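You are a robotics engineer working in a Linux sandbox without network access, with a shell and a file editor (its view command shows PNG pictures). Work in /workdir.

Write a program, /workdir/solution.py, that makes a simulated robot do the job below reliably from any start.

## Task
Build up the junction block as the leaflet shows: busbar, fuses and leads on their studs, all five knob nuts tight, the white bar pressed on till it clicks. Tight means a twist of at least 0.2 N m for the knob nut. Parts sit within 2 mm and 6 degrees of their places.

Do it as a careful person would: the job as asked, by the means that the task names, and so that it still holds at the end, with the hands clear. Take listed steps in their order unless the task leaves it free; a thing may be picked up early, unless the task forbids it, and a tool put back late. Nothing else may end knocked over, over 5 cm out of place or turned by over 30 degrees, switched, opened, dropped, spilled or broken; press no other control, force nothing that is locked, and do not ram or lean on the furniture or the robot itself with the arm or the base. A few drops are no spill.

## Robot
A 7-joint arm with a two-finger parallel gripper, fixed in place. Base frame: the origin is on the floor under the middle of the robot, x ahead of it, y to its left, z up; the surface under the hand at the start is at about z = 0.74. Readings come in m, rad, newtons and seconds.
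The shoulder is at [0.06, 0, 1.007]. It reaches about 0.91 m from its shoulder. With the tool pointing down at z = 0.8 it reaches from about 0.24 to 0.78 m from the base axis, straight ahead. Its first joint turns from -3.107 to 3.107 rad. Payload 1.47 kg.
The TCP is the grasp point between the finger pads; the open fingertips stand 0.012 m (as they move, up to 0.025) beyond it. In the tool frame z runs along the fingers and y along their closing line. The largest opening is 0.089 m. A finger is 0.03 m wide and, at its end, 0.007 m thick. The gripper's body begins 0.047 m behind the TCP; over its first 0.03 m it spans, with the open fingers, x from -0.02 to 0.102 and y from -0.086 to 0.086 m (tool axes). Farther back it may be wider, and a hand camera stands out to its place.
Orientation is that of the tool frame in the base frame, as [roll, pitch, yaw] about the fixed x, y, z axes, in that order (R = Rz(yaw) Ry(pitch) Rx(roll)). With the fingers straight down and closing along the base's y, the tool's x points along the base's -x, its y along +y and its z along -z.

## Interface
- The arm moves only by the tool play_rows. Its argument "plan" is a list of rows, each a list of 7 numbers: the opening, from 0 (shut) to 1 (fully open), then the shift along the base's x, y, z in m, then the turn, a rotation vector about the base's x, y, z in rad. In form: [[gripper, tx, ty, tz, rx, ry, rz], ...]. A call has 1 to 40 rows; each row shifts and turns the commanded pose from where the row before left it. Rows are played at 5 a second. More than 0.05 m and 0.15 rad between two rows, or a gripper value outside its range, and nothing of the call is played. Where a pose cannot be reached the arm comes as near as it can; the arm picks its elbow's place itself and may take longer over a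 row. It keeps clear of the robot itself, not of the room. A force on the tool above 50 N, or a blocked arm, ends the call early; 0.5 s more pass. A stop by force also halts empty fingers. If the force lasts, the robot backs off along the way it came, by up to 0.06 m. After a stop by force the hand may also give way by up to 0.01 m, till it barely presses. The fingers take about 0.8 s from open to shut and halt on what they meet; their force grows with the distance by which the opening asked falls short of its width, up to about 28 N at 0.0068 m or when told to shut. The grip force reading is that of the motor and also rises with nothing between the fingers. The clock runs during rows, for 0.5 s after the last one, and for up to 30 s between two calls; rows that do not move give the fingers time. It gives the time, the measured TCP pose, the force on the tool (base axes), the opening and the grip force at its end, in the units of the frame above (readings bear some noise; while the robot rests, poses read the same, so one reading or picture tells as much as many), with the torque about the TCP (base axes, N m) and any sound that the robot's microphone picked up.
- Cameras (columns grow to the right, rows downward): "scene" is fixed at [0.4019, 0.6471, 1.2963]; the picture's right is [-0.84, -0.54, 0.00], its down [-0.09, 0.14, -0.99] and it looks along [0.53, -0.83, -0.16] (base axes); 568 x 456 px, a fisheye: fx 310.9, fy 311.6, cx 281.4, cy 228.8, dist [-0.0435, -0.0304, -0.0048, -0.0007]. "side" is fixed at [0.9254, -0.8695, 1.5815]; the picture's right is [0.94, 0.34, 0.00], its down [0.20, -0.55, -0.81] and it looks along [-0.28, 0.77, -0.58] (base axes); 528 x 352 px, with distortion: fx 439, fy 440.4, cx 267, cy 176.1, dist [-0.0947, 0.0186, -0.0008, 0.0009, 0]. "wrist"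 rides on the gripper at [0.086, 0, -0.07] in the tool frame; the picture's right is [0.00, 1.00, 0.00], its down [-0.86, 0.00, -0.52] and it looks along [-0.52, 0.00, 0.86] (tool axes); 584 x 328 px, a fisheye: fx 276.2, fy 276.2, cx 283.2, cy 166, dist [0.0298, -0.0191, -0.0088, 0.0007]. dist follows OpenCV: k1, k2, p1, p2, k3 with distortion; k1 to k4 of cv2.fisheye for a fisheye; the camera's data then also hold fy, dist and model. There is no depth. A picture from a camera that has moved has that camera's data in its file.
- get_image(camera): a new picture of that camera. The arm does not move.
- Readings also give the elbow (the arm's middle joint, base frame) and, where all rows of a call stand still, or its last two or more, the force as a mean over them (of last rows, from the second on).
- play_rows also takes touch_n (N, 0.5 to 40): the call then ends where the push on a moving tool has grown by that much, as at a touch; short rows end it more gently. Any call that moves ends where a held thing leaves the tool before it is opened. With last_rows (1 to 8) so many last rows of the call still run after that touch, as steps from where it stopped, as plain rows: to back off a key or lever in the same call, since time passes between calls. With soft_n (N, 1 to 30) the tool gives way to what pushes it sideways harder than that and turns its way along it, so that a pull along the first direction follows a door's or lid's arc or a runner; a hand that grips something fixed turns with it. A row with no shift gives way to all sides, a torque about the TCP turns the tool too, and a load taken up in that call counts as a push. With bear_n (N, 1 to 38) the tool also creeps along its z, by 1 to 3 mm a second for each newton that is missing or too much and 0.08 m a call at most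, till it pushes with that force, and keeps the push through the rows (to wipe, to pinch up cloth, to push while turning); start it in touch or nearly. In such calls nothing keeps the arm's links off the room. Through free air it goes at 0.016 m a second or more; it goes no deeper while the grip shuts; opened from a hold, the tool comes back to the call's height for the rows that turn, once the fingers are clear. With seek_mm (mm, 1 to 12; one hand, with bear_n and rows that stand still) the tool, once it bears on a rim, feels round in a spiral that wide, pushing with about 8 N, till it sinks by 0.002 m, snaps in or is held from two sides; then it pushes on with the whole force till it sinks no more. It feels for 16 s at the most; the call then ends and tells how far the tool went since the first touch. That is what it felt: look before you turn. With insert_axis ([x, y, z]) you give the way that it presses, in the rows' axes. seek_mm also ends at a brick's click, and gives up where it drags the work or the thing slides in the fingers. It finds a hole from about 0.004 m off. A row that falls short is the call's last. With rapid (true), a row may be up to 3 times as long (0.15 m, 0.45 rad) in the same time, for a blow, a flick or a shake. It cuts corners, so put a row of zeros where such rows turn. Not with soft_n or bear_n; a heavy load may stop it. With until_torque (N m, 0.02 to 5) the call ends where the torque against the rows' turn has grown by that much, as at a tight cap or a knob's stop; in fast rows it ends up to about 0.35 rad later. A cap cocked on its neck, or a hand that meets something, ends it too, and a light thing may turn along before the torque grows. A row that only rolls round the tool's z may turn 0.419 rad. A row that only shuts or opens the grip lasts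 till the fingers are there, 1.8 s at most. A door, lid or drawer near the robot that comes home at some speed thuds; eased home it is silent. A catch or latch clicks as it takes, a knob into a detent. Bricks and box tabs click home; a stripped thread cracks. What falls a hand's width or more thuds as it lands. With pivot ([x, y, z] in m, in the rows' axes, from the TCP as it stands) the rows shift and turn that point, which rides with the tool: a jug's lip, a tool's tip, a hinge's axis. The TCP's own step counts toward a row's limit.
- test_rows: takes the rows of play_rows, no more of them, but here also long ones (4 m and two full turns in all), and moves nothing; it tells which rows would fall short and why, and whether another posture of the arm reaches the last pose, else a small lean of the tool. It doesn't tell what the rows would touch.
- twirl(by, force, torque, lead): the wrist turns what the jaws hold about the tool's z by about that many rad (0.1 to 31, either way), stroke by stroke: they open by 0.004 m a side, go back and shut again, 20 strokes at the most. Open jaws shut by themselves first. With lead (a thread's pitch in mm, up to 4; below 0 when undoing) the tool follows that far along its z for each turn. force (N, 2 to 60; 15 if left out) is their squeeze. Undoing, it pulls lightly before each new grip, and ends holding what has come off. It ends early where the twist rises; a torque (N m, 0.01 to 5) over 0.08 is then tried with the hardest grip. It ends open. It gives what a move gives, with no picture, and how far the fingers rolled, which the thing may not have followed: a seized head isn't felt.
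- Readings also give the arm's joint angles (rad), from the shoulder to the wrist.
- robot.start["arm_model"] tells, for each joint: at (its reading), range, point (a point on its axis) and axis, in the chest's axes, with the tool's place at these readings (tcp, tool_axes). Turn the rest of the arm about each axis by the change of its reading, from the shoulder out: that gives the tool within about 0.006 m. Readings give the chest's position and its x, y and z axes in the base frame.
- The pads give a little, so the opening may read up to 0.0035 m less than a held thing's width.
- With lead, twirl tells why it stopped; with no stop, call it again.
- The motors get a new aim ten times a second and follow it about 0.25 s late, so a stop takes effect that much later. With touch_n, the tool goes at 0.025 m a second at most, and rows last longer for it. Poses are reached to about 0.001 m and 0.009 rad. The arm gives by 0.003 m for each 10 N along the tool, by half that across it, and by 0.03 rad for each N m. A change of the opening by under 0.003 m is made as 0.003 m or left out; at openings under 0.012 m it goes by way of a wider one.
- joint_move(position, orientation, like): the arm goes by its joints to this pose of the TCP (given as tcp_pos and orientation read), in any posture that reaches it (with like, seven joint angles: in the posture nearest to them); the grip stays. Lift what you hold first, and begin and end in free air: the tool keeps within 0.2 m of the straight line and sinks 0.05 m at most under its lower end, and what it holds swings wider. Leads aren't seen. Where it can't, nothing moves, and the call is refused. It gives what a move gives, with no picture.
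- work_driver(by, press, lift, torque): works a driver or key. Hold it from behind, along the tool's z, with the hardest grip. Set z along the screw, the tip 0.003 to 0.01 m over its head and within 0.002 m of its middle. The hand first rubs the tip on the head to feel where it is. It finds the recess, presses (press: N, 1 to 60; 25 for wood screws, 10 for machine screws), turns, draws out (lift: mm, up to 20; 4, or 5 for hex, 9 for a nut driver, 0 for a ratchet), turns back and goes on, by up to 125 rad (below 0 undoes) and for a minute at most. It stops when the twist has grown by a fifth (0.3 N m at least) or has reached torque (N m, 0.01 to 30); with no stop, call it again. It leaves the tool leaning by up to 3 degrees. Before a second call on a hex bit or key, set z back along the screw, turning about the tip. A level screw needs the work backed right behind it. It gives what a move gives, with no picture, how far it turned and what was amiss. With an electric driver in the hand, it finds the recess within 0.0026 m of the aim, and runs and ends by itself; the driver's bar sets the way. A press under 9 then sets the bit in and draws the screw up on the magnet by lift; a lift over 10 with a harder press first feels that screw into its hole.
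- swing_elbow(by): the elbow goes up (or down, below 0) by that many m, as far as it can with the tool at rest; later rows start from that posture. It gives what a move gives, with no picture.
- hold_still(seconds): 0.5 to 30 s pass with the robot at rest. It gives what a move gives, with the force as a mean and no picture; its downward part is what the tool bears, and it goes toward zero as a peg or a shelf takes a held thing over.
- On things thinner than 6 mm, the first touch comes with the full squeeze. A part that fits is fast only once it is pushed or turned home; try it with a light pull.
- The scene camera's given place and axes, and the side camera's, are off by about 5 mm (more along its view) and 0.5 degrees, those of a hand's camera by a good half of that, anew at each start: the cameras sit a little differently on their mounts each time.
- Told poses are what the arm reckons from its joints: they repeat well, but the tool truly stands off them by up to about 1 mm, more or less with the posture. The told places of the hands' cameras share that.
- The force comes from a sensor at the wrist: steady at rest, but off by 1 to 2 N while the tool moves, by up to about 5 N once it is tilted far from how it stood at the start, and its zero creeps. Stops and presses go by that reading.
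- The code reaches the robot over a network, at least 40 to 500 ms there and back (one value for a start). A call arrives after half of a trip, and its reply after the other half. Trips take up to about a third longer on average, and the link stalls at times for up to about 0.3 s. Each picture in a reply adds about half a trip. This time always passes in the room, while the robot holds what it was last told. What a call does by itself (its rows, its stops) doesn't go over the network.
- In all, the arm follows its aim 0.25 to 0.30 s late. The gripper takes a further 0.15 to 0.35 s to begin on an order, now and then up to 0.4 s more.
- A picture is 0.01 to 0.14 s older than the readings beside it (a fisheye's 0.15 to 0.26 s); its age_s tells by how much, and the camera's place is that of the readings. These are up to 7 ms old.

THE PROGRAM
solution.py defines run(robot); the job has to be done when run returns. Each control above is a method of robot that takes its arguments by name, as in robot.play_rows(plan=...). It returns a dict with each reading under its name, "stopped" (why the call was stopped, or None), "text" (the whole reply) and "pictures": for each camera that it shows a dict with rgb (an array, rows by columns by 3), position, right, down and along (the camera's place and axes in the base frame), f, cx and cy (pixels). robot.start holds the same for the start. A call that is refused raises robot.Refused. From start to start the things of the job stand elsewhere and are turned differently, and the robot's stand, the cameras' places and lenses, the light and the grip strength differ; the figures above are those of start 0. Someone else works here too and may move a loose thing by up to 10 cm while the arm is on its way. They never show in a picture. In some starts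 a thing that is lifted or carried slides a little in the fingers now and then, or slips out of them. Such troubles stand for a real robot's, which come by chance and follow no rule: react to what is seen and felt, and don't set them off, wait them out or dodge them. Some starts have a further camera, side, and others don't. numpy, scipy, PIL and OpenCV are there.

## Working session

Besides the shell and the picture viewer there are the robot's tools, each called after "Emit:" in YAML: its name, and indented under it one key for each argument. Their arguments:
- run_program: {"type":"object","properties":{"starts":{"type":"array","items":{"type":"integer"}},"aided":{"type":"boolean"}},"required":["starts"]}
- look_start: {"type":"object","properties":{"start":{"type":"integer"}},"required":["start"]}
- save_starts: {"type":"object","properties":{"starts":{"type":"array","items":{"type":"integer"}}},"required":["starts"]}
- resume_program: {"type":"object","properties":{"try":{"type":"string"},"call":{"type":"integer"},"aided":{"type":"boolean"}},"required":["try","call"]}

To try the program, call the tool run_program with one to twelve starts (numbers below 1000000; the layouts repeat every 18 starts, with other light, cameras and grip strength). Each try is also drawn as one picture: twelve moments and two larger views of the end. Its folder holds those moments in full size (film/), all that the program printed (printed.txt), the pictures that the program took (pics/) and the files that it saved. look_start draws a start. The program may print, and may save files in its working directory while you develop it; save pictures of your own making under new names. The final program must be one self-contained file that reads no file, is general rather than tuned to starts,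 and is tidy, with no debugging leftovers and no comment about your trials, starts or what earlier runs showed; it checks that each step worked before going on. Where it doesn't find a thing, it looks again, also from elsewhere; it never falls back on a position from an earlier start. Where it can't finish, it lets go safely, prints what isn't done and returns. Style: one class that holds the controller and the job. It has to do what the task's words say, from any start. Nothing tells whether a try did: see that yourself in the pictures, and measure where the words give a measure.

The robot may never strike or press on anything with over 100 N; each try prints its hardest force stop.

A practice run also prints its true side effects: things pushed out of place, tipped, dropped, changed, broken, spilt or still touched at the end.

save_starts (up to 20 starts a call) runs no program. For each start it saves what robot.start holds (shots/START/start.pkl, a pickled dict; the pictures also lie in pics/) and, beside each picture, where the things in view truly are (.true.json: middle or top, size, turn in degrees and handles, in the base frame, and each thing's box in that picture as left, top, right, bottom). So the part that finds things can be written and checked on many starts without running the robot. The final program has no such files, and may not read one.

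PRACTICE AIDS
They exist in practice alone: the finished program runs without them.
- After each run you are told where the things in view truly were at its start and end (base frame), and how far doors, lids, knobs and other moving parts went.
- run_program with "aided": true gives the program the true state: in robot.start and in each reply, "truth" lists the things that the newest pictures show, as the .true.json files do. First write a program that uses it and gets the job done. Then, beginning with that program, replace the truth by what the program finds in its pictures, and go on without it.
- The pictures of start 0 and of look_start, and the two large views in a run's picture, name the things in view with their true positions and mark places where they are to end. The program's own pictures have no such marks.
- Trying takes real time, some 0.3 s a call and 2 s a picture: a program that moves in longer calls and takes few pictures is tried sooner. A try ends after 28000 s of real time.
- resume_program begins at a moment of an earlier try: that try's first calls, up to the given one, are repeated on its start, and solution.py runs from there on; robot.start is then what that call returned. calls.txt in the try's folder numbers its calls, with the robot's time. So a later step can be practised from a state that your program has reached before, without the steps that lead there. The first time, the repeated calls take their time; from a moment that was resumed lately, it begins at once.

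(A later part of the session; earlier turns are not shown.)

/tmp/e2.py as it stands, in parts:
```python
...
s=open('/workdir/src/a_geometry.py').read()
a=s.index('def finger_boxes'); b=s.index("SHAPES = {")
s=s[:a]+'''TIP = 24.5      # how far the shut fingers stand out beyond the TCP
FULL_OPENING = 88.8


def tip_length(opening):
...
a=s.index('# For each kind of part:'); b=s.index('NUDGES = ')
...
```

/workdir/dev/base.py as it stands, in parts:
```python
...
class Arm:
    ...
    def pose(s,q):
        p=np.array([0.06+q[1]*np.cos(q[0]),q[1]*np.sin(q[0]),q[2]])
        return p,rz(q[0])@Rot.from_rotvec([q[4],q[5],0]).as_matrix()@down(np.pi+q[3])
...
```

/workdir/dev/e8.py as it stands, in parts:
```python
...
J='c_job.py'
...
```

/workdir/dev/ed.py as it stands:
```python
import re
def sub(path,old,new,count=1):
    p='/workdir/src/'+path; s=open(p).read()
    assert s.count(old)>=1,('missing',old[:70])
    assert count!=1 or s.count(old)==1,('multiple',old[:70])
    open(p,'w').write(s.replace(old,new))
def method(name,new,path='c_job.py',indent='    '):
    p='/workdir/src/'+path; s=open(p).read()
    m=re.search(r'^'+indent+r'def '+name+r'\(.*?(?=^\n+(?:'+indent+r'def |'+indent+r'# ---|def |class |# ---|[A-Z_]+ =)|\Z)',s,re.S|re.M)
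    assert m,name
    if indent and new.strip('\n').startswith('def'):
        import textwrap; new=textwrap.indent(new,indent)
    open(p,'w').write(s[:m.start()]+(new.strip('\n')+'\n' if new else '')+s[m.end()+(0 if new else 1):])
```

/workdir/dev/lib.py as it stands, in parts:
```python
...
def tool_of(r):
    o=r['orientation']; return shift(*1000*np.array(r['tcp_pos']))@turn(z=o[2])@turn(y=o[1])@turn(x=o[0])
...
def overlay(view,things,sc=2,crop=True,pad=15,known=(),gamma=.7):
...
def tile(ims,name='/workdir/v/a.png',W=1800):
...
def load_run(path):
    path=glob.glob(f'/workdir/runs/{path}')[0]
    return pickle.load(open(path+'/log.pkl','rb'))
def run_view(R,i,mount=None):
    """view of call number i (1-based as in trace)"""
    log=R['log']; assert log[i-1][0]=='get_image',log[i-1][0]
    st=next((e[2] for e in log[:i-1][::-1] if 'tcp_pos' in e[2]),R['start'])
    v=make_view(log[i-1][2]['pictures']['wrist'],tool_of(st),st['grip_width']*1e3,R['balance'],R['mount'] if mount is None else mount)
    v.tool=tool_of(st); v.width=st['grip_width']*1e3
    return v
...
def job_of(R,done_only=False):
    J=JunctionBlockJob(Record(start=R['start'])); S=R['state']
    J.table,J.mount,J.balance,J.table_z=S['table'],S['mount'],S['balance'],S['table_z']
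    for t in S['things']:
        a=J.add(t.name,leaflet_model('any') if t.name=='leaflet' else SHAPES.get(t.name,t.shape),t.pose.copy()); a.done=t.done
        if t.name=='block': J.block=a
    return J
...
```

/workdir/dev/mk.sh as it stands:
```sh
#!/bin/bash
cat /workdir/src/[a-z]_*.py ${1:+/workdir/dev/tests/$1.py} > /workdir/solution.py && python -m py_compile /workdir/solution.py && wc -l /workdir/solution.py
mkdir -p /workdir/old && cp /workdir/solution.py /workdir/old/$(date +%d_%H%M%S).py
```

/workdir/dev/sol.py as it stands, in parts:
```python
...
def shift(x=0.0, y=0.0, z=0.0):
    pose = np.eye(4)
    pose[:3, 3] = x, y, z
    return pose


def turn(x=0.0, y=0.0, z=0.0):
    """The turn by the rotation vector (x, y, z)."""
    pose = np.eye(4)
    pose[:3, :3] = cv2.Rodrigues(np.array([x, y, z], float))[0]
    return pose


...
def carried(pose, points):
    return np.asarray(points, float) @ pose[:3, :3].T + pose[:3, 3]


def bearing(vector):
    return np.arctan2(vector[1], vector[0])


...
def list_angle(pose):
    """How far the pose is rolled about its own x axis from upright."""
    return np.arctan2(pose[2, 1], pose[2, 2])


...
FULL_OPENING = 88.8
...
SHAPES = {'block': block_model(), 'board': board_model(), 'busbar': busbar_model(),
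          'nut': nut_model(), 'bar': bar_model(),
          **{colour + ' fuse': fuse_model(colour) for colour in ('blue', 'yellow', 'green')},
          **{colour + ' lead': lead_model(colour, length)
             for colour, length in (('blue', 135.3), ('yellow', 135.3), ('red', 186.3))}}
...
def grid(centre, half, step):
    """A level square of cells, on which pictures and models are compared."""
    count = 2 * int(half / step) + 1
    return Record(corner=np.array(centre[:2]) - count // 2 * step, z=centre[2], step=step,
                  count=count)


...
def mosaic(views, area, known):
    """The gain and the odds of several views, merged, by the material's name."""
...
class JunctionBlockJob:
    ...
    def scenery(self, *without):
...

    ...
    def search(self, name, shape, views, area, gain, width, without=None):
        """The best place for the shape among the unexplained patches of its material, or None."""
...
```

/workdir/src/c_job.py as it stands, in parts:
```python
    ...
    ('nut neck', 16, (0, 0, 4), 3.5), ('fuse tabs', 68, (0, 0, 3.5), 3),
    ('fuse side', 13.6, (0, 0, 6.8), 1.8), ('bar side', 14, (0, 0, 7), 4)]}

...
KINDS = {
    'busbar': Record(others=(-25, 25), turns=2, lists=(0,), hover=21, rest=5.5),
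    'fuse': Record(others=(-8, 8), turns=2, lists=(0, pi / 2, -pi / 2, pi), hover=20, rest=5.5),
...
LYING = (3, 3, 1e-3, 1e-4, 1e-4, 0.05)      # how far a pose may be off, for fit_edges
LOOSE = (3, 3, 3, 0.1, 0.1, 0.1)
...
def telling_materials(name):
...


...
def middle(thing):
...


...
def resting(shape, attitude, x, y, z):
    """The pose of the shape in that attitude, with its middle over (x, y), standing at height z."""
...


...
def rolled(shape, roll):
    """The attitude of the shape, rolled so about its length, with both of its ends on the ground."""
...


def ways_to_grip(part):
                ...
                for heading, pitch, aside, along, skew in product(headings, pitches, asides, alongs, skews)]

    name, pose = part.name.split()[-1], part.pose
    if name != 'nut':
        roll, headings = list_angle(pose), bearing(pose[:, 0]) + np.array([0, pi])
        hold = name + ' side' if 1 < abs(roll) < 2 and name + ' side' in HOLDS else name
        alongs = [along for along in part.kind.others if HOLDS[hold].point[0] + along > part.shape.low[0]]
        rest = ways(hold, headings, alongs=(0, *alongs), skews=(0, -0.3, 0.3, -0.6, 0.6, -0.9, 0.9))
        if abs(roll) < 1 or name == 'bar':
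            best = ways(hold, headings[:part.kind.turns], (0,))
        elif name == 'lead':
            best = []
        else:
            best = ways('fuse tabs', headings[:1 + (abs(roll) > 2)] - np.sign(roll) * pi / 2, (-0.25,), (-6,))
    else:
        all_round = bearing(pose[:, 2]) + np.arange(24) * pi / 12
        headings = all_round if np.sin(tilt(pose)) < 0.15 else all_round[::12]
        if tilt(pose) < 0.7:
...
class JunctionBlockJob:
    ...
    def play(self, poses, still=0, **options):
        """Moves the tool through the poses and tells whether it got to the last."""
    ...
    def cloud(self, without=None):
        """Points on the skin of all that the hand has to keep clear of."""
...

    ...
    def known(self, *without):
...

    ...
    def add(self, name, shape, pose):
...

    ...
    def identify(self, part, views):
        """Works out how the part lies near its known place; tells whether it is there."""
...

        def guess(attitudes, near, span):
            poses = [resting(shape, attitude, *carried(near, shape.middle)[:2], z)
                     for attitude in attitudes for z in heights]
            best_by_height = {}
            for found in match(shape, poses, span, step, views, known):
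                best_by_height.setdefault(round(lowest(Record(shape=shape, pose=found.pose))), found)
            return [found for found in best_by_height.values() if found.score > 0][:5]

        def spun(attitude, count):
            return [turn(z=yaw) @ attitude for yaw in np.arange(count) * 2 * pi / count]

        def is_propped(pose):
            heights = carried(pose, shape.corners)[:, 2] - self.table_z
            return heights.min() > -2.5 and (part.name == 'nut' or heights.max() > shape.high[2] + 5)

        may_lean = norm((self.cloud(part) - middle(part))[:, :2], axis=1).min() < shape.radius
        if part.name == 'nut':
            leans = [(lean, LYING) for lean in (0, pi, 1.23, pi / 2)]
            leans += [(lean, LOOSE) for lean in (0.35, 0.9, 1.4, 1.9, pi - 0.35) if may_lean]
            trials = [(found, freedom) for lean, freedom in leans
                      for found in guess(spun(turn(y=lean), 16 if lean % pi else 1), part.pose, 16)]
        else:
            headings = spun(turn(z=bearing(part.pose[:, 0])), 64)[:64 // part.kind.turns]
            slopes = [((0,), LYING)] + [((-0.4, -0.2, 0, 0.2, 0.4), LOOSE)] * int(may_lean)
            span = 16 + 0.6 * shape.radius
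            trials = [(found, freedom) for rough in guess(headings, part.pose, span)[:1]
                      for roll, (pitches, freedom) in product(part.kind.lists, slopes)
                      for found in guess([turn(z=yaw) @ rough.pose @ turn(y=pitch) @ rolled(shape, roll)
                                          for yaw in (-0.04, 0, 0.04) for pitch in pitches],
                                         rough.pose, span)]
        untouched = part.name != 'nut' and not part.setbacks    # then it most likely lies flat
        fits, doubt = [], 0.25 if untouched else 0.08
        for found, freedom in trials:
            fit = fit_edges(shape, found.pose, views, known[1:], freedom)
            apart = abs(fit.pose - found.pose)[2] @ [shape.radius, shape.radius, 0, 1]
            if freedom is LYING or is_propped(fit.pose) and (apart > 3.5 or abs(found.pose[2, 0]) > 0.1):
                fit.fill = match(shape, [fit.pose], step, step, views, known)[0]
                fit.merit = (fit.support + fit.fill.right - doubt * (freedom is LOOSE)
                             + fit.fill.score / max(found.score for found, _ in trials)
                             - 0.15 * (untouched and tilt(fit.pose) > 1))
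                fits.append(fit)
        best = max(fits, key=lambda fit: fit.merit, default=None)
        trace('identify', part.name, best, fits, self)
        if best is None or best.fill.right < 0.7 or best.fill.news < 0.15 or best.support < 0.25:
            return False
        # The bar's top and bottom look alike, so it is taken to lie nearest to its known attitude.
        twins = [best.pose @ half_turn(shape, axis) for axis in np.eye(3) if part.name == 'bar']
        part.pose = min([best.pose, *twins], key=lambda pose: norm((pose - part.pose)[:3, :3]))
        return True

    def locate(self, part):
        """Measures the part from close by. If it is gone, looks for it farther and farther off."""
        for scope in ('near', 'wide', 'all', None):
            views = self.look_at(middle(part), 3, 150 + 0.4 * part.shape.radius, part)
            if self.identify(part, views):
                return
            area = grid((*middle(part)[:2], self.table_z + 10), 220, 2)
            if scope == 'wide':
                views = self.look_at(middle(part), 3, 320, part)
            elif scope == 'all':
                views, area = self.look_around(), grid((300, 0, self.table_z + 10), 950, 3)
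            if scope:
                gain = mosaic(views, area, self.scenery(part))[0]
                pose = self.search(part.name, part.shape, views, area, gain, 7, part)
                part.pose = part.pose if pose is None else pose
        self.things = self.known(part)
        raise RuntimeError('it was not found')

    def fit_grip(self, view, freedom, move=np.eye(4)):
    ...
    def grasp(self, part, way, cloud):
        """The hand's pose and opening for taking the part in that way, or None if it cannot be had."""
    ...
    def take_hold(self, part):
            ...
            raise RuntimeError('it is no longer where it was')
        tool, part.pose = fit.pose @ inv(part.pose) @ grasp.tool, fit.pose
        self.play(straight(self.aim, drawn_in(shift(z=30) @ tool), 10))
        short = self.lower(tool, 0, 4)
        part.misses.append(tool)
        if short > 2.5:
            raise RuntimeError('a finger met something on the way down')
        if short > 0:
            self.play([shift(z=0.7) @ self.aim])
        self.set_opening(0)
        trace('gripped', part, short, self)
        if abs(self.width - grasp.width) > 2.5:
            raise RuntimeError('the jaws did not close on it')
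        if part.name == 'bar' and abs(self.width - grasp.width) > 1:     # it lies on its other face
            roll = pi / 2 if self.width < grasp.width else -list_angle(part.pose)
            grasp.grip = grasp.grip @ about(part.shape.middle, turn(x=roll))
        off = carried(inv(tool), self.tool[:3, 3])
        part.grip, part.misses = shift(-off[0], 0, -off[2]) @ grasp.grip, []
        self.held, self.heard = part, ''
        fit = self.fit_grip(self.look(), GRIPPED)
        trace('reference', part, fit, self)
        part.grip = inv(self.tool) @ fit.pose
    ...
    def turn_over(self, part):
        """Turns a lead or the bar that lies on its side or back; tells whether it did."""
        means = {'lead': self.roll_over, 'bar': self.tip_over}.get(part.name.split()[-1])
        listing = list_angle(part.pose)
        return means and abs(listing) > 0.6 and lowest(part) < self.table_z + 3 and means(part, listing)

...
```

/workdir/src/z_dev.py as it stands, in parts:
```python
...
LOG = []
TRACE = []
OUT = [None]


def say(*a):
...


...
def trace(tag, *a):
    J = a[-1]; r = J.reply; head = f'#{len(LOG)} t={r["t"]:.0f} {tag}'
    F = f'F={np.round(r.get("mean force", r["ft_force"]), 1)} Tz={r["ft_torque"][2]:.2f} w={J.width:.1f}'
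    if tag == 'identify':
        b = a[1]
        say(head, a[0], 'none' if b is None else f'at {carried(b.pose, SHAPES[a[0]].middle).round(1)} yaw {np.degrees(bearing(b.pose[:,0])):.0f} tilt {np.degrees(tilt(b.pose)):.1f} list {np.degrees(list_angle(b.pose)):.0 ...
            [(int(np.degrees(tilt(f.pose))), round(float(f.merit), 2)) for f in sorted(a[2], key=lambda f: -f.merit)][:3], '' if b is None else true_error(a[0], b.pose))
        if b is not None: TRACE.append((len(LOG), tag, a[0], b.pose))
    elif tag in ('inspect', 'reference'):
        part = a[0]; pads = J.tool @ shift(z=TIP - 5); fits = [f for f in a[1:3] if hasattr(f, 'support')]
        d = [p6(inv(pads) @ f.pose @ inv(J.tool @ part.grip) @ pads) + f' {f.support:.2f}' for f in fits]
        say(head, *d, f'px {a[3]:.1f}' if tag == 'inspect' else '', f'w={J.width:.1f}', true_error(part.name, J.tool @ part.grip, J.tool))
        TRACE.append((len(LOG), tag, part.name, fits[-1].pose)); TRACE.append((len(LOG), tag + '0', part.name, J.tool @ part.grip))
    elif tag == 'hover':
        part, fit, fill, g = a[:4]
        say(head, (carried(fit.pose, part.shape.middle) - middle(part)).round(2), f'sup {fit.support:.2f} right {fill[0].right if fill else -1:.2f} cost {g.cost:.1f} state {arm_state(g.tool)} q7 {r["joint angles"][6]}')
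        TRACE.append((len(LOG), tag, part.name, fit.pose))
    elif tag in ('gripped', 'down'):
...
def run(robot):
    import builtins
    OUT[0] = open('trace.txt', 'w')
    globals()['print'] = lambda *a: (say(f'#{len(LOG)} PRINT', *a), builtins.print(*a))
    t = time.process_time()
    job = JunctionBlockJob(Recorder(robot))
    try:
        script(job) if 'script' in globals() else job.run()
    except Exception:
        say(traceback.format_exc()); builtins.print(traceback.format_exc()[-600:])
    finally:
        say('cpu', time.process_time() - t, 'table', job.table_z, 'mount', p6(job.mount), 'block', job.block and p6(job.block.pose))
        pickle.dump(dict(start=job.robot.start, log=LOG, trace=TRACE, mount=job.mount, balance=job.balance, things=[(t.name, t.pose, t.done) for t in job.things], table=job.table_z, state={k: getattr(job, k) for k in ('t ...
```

```bash
cd /workdir; cat > dev/e16.py <<'E'
import sys; sys.path.insert(0,'dev')
from ed import *
c='c_job.py'
sub(c,"""        def guess(attitudes, near, span):
            poses""","""        def guess(attitudes, near, span, step=step):
            poses""")
sub(c,"""        may_lean = norm((self.cloud(part) - middle(part))[:, :2], axis=1).min() < shape.radius
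""","""        may_lean = norm((self.cloud(part) - middle(part))[:, :2], axis=1).min() < shape.radius
        untouched = part.name != 'nut' and not part.setbacks    # then it most likely lies flat
""")
sub(c,"""            slopes = [((0,), LYING)] + [((-0.4, -0.2, 0, 0.2, 0.4), LOOSE)] * int(may_lean)
            span = 16 + 0.6 * shape.radius
            trials = [(found, freedom) for rough in guess(headings, part.pose, span)[:1]
                      for roll, (pitches, freedom) in product(part.kind.lists, slopes)
                      for found in guess([turn(z=yaw) @ rough.pose @ turn(y=pitch) @ rolled(shape, roll)
                                          for yaw in (-0.04, 0, 0.04) for pitch in pitches],
                                         rough.pose, span)]
        untouched = part.name != 'nut' and not part.setbacks    # then it most likely lies flat
""","""            slopes = (0, -0.3, 0.3, -0.6, 0.6) if may_lean and not untouched else (0,)
            trials = []
            for rough in guess([heading @ turn(y=slope) for heading, slope in product(headings, slopes)],
                               part.pose, 20 + 0.8 * shape.radius, 2 * step)[:1]:
                stances = [([turn(z=bearing(rough.pose[:, 0]))], LYING)]
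                if may_lean:
                    stances.append(([rough.pose @ turn(y=0.15 * k) for k in range(-2, 3)], LOOSE))
                for roll, (attitudes, freedom) in product(part.kind.lists, stances):
                    attitudes = [turn(z=yaw) @ attitude @ rolled(shape, roll)
                                 for yaw, attitude in product((-0.05, 0, 0.05), attitudes)]
                    trials += [(found, freedom) for found in guess(attitudes, rough.pose, 24)]
""")
sub(c,"trace('identify', part.name, best, fits, self)","trace('identify', part.name, best, fits, part, self)")
sub(c,"""    'busbar': Record(others=(-25, 25), turns=2, lists=(0,), hover""","""    'busbar': Record(others=(-25, 25), turns=2, lists=(0, 0.8, -0.8, pi / 2), hover""")
sub(c,"""('bar side', 14, (0, 0, 7), 4)]}""","""('bar side', 14, (0, 0, 7), 4),
    ('busbar side', 3, (0, 0, 1.5), 2)]}""")
sub(c,"""        if abs(roll) < 1 or name == 'bar':
""","""        if abs(roll) < 1 or name in ('bar', 'busbar'):
""")
sub(c,"""        if abs(self.width - grasp.width) > 2.5:
            raise RuntimeError('the jaws did not close on it')
""","""        on_edge = part.name != 'nut' and abs(np.sin(2 * list_angle(part.pose))) > 0.4
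        if self.width < 2 or abs(self.width - grasp.width) > 2.5 and not on_edge:
            raise RuntimeError('the jaws did not close on it')
""")
sub(c,"self.play([shift(z=0.7) @ self.aim])","self.play([shift(z=0.3) @ self.aim])")
sub(c,'''        """Turns a lead or the bar that lies on its side or back; tells whether it did."""
        means = {'lead': self.roll_over, 'bar': self.tip_over}.get(part.name.split()[-1])
''','''        """Turns a lead or a bar that lies on its side or back; tells whether it did."""
        means = {'lead': self.roll_over, 'bar': self.tip_over,
                 'busbar': self.tip_over}.get(part.name.split()[-1])
''')
sub('z_dev.py',"""        if b is not None: TRACE.append((len(LOG), tag, a[0], b.pose))
""","""        if b is not None: TRACE.append((len(LOG), tag, a[0], b.pose))
        SNAP.append((len(LOG), [(t.name, t.pose.copy(), t.done, t is a[3]) for t in J.things], a[3].setbacks))
""")
sub('z_dev.py',"TRACE = []\n","TRACE = []\nSNAP = []\n")
sub('z_dev.py',"trace=TRACE,","trace=TRACE, snap=SNAP,")
E
python dev/e16.py; cat > dev/t66.py <<'E'
import sys; sys.path.insert(0,'/workdir/dev')
from lib import *
ims=[]
for run,name,n,drop in (('048_start125','blue lead',166,155),('048_start126','yellow lead',304,293),('048_start132','busbar',70,59)):
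    R=load_run(run); J=job_of(R)
    x,y,_=1000*np.array(R['log'][drop-1][2]['tcp_pos']); T=tool_of(R['log'][drop-1][2])
    ref=[t for t in R['trace'] if t[0]<drop and t[1]=='reference0'][-1]; grip=inv(run_view(R,ref[0]).tool)@ref[3]
    x,y,_=carried(T@grip,SHAPES[name].middle)
    J.things=[t for t in J.things if t.name!=name]
    part=J.add(name,SHAPES[name],resting(SHAPES[name],T@grip,x,y,J.table_z)); part.setbacks=1
    imgs=[i+1 for i,e in enumerate(R['log']) if e[0]=='get_image']
    V=[run_view(R,i) for i in imgs if i<=n][-3:]
    t=time.process_time(); ok=J.identify(part,V); print(run,ok,time.process_time()-t)
    ims+=[overlay(v,[part],sc=1.5) for v in V]
tile(ims)
E
OMP_NUM_THREADS=1 timeout 500 python dev/t66.py
```

```text
  identify blue lead None []
048_start125 False 5.060106523
  identify yellow lead (array([462.7, 172.6, 769. ]), 'tilt 117 sup 0.60 right 0.80 news 0.51') [(116, 792, 0.6, 2.43), (118, 792, 0.59, 2.36), (52, 785, 0.64, 2.34), (67, 786, 0.61, 2.32)]
048_start126 True 12.441852279000003
  identify busbar (array([585.2, -63.5, 778.2]), 'tilt 46 sup 0.43 right 0.90 news 0.82') [(45, 777, 0.43, 2.34), (48, 777, 0.51, 2.34), (45, 774, 0.46, 2.1), (49, 775, 0.26, 1.55)]
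048_start132 True 11.59248937
```

View /workdir/v/a.png

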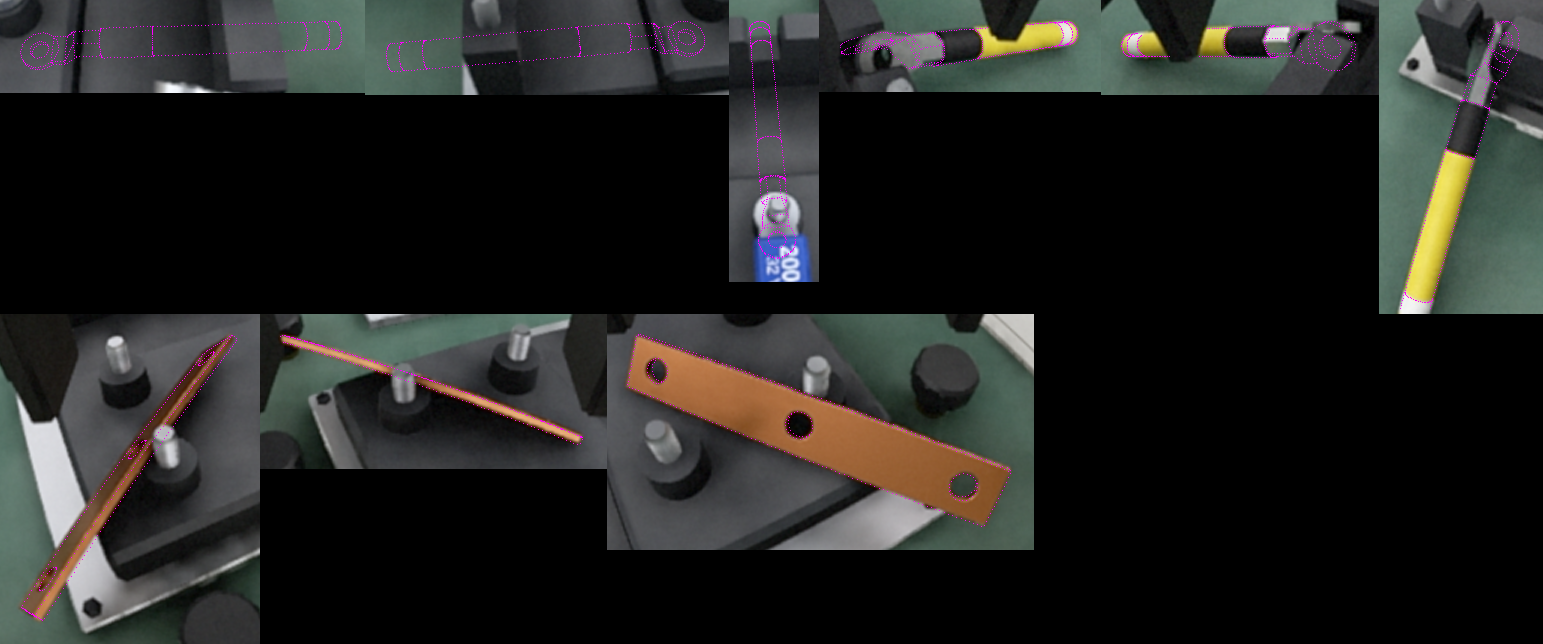

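```bash
cd /workdir; cat > dev/t67.py <<'E'
import sys; sys.path.insert(0,'/workdir/dev')
from lib import *
run,name,n,drop=('048_start125','blue lead',166,155)
R=load_run(run); J=job_of(R)
T=tool_of(R['log'][drop-1][2])
ref=[t for t in R['trace'] if t[0]<drop and t[1]=='reference0'][-1]; grip=inv(run_view(R,ref[0]).tool)@ref[3]
x,y,_=carried(T@grip,SHAPES[name].middle); print(x,y)
part=J.add(name,SHAPES[name],resting(SHAPES[name],T@grip,x,y,J.table_z)); part.setbacks=1
imgs=[i+1 for i,e in enumerate(R['log']) if e[0]=='get_image']
m=sol.match
def mm(*a):
    r=m(*a); print('   match',carried(r[0].pose,a[0].middle),'score %.4f news %.2f right %.2f'%(r[0].score,r[0].news,r[0].right)); return r
sol.match=mm
ims=[]
for n in (166,184,214):
    V=[run_view(R,i) for i in imgs if i<=n][-3 if n<200 else -7:]
    area=grid((x,y,J.table_z+10),220,2); gain=mosaic(V,area,J.scenery(part))[0]
    ims.append(cv2.cvtColor(cv2.resize((gain['blue'].clip(0)*255).astype(np.uint8),None,fx=2,fy=2),cv2.COLOR_GRAY2BGR))
    print(n,J.search(name,part.shape,V,area,gain,7,part))
tile(ims)
E
OMP_NUM_THREADS=1 timeout 500 python dev/t67.py
```

```text
477.13281493819625 -201.06038402697254
   match [492.83 -89.1  746.2 ] score -0.0365 news -0.16 right 0.44
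166 None
184 None
   match [ 478.38 -121.66  746.2 ] score 0.0018 news 0.07 right 0.61
214 None
```

```bash
cd /workdir; cat > dev/t68.py <<'E'
import sys; sys.path.insert(0,'/workdir/dev')
from lib import *
for run,name,ns,drop in (('048_start125','blue lead',(166,184,214),155),('048_start126','yellow lead',(304,322,353),293),('048_start132','busbar',(70,88,118),59)):
    R=load_run(run); J=job_of(R); J.things=[t for t in J.things if t.name!=name]
    x,y,_=1000*np.array(R['log'][drop-1][2]['tcp_pos'])
    imgs=[i+1 for i,e in enumerate(R['log']) if e[0]=='get_image']
    for k,n in enumerate(ns):
        V=[run_view(R,i) for i in imgs if i<=n][-3 if k<2 else -7:]
        area=grid((x,y,J.table_z+10),220,2) if k<2 else grid((300,0,J.table_z+10),950,3); gain=mosaic(V,area,J.scenery())[0]
        out=[]
        for m in('blue','yellow','red','copper','white','black'):
            g=cv2.GaussianBlur(gain[m].clip(0),(0,0),10/area.step); _,top,_,at=cv2.minMaxLoc(g); out.append(f'{m} {top:.2f} {(area.corner+np.array(at)*area.step).round()}')
        print(run,name,n,' | '.join(out))
E
OMP_NUM_THREADS=1 timeout 500 python dev/t68.py
```

```text
048_start125 blue lead 166 blue 0.32 [445. -91.] | yellow 0.09 [655. -25.] | red 0.00 [ 629. -193.] | copper 0.06 [ 609. -271.] | white 0.16 [645. -53.] | black 0.27 [523. -89.]
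048_start125 blue lead 184 blue 0.27 [443. -89.] | yellow 0.09 [653. -27.] | red 0.00 [ 271. -435.] | copper 0.03 [655. -27.] | white 0.17 [435. -81.] | black 0.06 [ 473. -145.]
048_start125 blue lead 214 blue 0.41 [450 -99] | yellow 0.14 [651 -27] | red 0.07 [819 192] | copper 0.05 [879 132] | white 0.22 [435 -81] | black 0.20 [ 492 -135]
048_start126 yellow lead 304 blue 0.32 [636. 183.] | yellow 0.42 [436. 139.] | red 0.18 [548. 459.] | copper 0.12 [672. 275.] | white 0.18 [424. 123.] | black 0.31 [600.  19.]
048_start126 yellow lead 322 blue 0.01 [570. 141.] | yellow 0.46 [436. 141.] | red 0.07 [630. 385.] | copper 0.11 [422. 123.] | white 0.17 [424. 125.] | black 0.09 [606.  19.]
048_start126 yellow lead 353 blue 0.00 [ 987 -342] | yellow 0.52 [459 168] | red 0.11 [630 384] | copper 0.14 [423 123] | white 0.24 [600 558] | black 0.53 [609   9]
048_start132 busbar 70 blue 0.00 [ 760. -257.] | yellow 0.19 [402. 147.] | red 0.00 [ 376. -257.] | copper 0.10 [400. 151.] | white 0.22 [694. 183.] | black 0.30 [632. -69.]
048_start132 busbar 88 blue 0.00 [ 376. -177.] | yellow 0.15 [404. 145.] | red 0.00 [ 376. -257.] | copper 0.06 [400. 151.] | white 0.17 [694. 183.] | black 0.28 [634. -71.]
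048_start132 busbar 118 blue 0.09 [453 336] | yellow 0.14 [402 144] | red 0.05 [462 435] | copper 0.26 [600 -78] | white 0.14 [579 456] | black 0.08 [633 -66]
```

```bash
cd /workdir; cat > dev/e17.py <<'E'
import sys; sys.path.insert(0,'dev')
from ed import *
c='c_job.py'
sub(c,"""            if scope:
                gain = mosaic(views, area, self.scenery(part))[0]
                pose = self.search(part.name, part.shape, views, area, gain, 7, part)
                part.pose = part.pose if pose is None else pose
        self.things = self.known(part)
        raise RuntimeError('it was not found')
""","""            if scope:
                part.pose = self.whereabouts(part, views, area)
        self.things = self.known(part)
        raise RuntimeError('it was not found')
""")
sub(c,"""    def locate(self, part):
""",'''    def whereabouts(self, part, views, area):
        """The likeliest pose of a lost part. One that lies aslope is told only by its colour."""
        gain = mosaic(views, area, self.scenery(part))[0]
        pose = self.search(part.name, part.shape, views, area, gain, 7, part)
        glow = cv2.GaussianBlur(gain[telling_materials(part.name)[0]].clip(0), (0, 0), 10 / area.step)
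        _, strength, _, cell = cv2.minMaxLoc(glow)
        if pose is None and strength > 0.24 and part.name != 'nut':
            return resting(part.shape, part.pose, *area.corner + np.multiply(cell, area.step), self.table_z)
        return part.pose if pose is None else pose

    def locate(self, part):
''')
E
python dev/e17.py
cat > dev/tests/over.py <<'E'


class Dropper:
    """Practice only: lets long parts fall while they are carried over or close to the block."""
    def __init__(s, robot, J, chance):
        s.robot, s.J, s.chance, s.Refused = robot, J, chance, robot.Refused
        s.rng = np.random.default_rng(zlib.crc32(robot.start['pictures']['wrist']['rgb'].tobytes()))
        s.had = set()

    def __getattr__(s, name):
        return getattr(s.robot, name)

    def play_rows(s, plan, **k):
        J = s.J
        if J.held and J.held.name == J.to_do[0][0] and J.held.name not in s.had and not k and plan[0][0] == 0 and len(plan) > 5:
            P = carried(inv(J.block.pose), J.aim[:3, 3] + np.cumsum([1000 * np.array(row[1:4]) for row in plan], 0))
            over = np.flatnonzero((P[:, 0] > -165) & (P[:, 0] < 45) & (abs(P[:, 1]) < 115) & (P[:, 2] > 80))
            if len(over) > 2 and norm(P[-1] - P[0]) > 60:
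                s.had.add(J.held.name)
                if s.rng.random() < s.chance:
                    n = int(s.rng.choice(over[:-2]))
                    rows = [list(r) for r in plan[:n + 2]]
                    for r in rows[max(n - 1, 0):]: r[0] = (J.width + 12) / FULL_OPENING
                    rows += [[rows[-1][0]] + [0.0] * 6] * 3
                    s.robot.play_rows(plan=rows[:40])
                    r = dict(s.robot.play_rows(plan=[[0.0] * 7] * 3))
                    r['stopped'] = 'the held thing left the tool (practice)'
                    say(f'#{len(LOG)} t={r["t"]:.0f} DROP', J.held.name, 'over', carried(inv(J.block.pose), 1000 * np.array(r['tcp_pos'])).round(), r['grip_width'])
                    return r
        return s.robot.play_rows(plan=plan, **k)


def script(J):
    J.robot = Dropper(J.robot, J, 0.65)
    J.to_do = [step for step in J.to_do if step[0] != 'nut']
    J.run()
E
dev/mk.sh over; cat dev/mock.py | head -30; OMP_NUM_THREADS=1 timeout 560 python dev/mock.py 0 0 3 2>&1 | tail -20
```

```text
1718 /workdir/solution.py
"""Kinematic stand-in: perfect sight, no physics. Finds planning dead ends."""
import sys; sys.path.insert(0,'/workdir/dev')
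from lib import *
import copy
sol.trace=lambda *a:None
sol.fit_edges=lambda shape,pose,*a,**k: Record(pose=pose,mount=np.eye(4),support=1.)
sol.match=lambda shape,poses,*a,**k:[Record(pose=poses[0],right=1,news=1,score=1)]
BARE=model(leaflet_model('any').solids,6.).skin
class Rob:
    Refused=type('Refused',(Exception,),{})
    def test_rows(s,plan): 
        assert len(plan)<=40,len(plan)
        return {}
class Mock(JunctionBlockJob):
    def __init__(s,table,things,rng,drop=0.):
        s.robot=Rob(); s.tool=s.aim=arm_pose(0,440,1070,0,0,0); s.width=s.opening=FULL_OPENING
        s.reply={'joint angles':[0]*7,'stopped':None,'text':''}; s.mount=np.eye(4)
        st=pickle.load(open('/workdir/shots/0/start.pkl','rb')); s.camera_on_tool=JunctionBlockJob(Record(start=st)).camera_on_tool
        s.table_z=740.; s.table=table; s.things=[]; s.held=None; s.to_do=list(STEPS); s.rng=rng; s.events=[]; s.drop=drop; s.target=None; s.near={}; s.rows_n=0; s.picks=0
        for t in things:
            a=s.add(t.name,leaflet_model('any') if t.name=='leaflet' else SHAPES.get(t.name,t.shape),t.pose.copy())
            if t.name=='block': s.block=a
    def look(s): return None
    def check_grip(s,v): pass
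    def fit_grip(s,view,fr,move=None): return Record(pose=s.tool@s.held.grip,support=1)
    def identify(s,part,views):
        s.target=part
        if len(views)<2: s.events.append(f'{part.name}: {len(views)} views')
        return True
    def play(s,poses,still=0,**o):
0 OK picks 18 {'rest': (0.5, 'busbar', 'lower', 'lower'), 'leaflet': (22.5, 'red lead', 'glide', 'travel')} {} 73s
3 OK picks 17 {'rest': (2.7, 'busbar', 'lower', 'lower'), 'leaflet': (34.9, 'nut', 'lower', 'lower')} {'busbar: it could not be gripped where it lay': 1, 'drag busbar 25': 1} 44s
```

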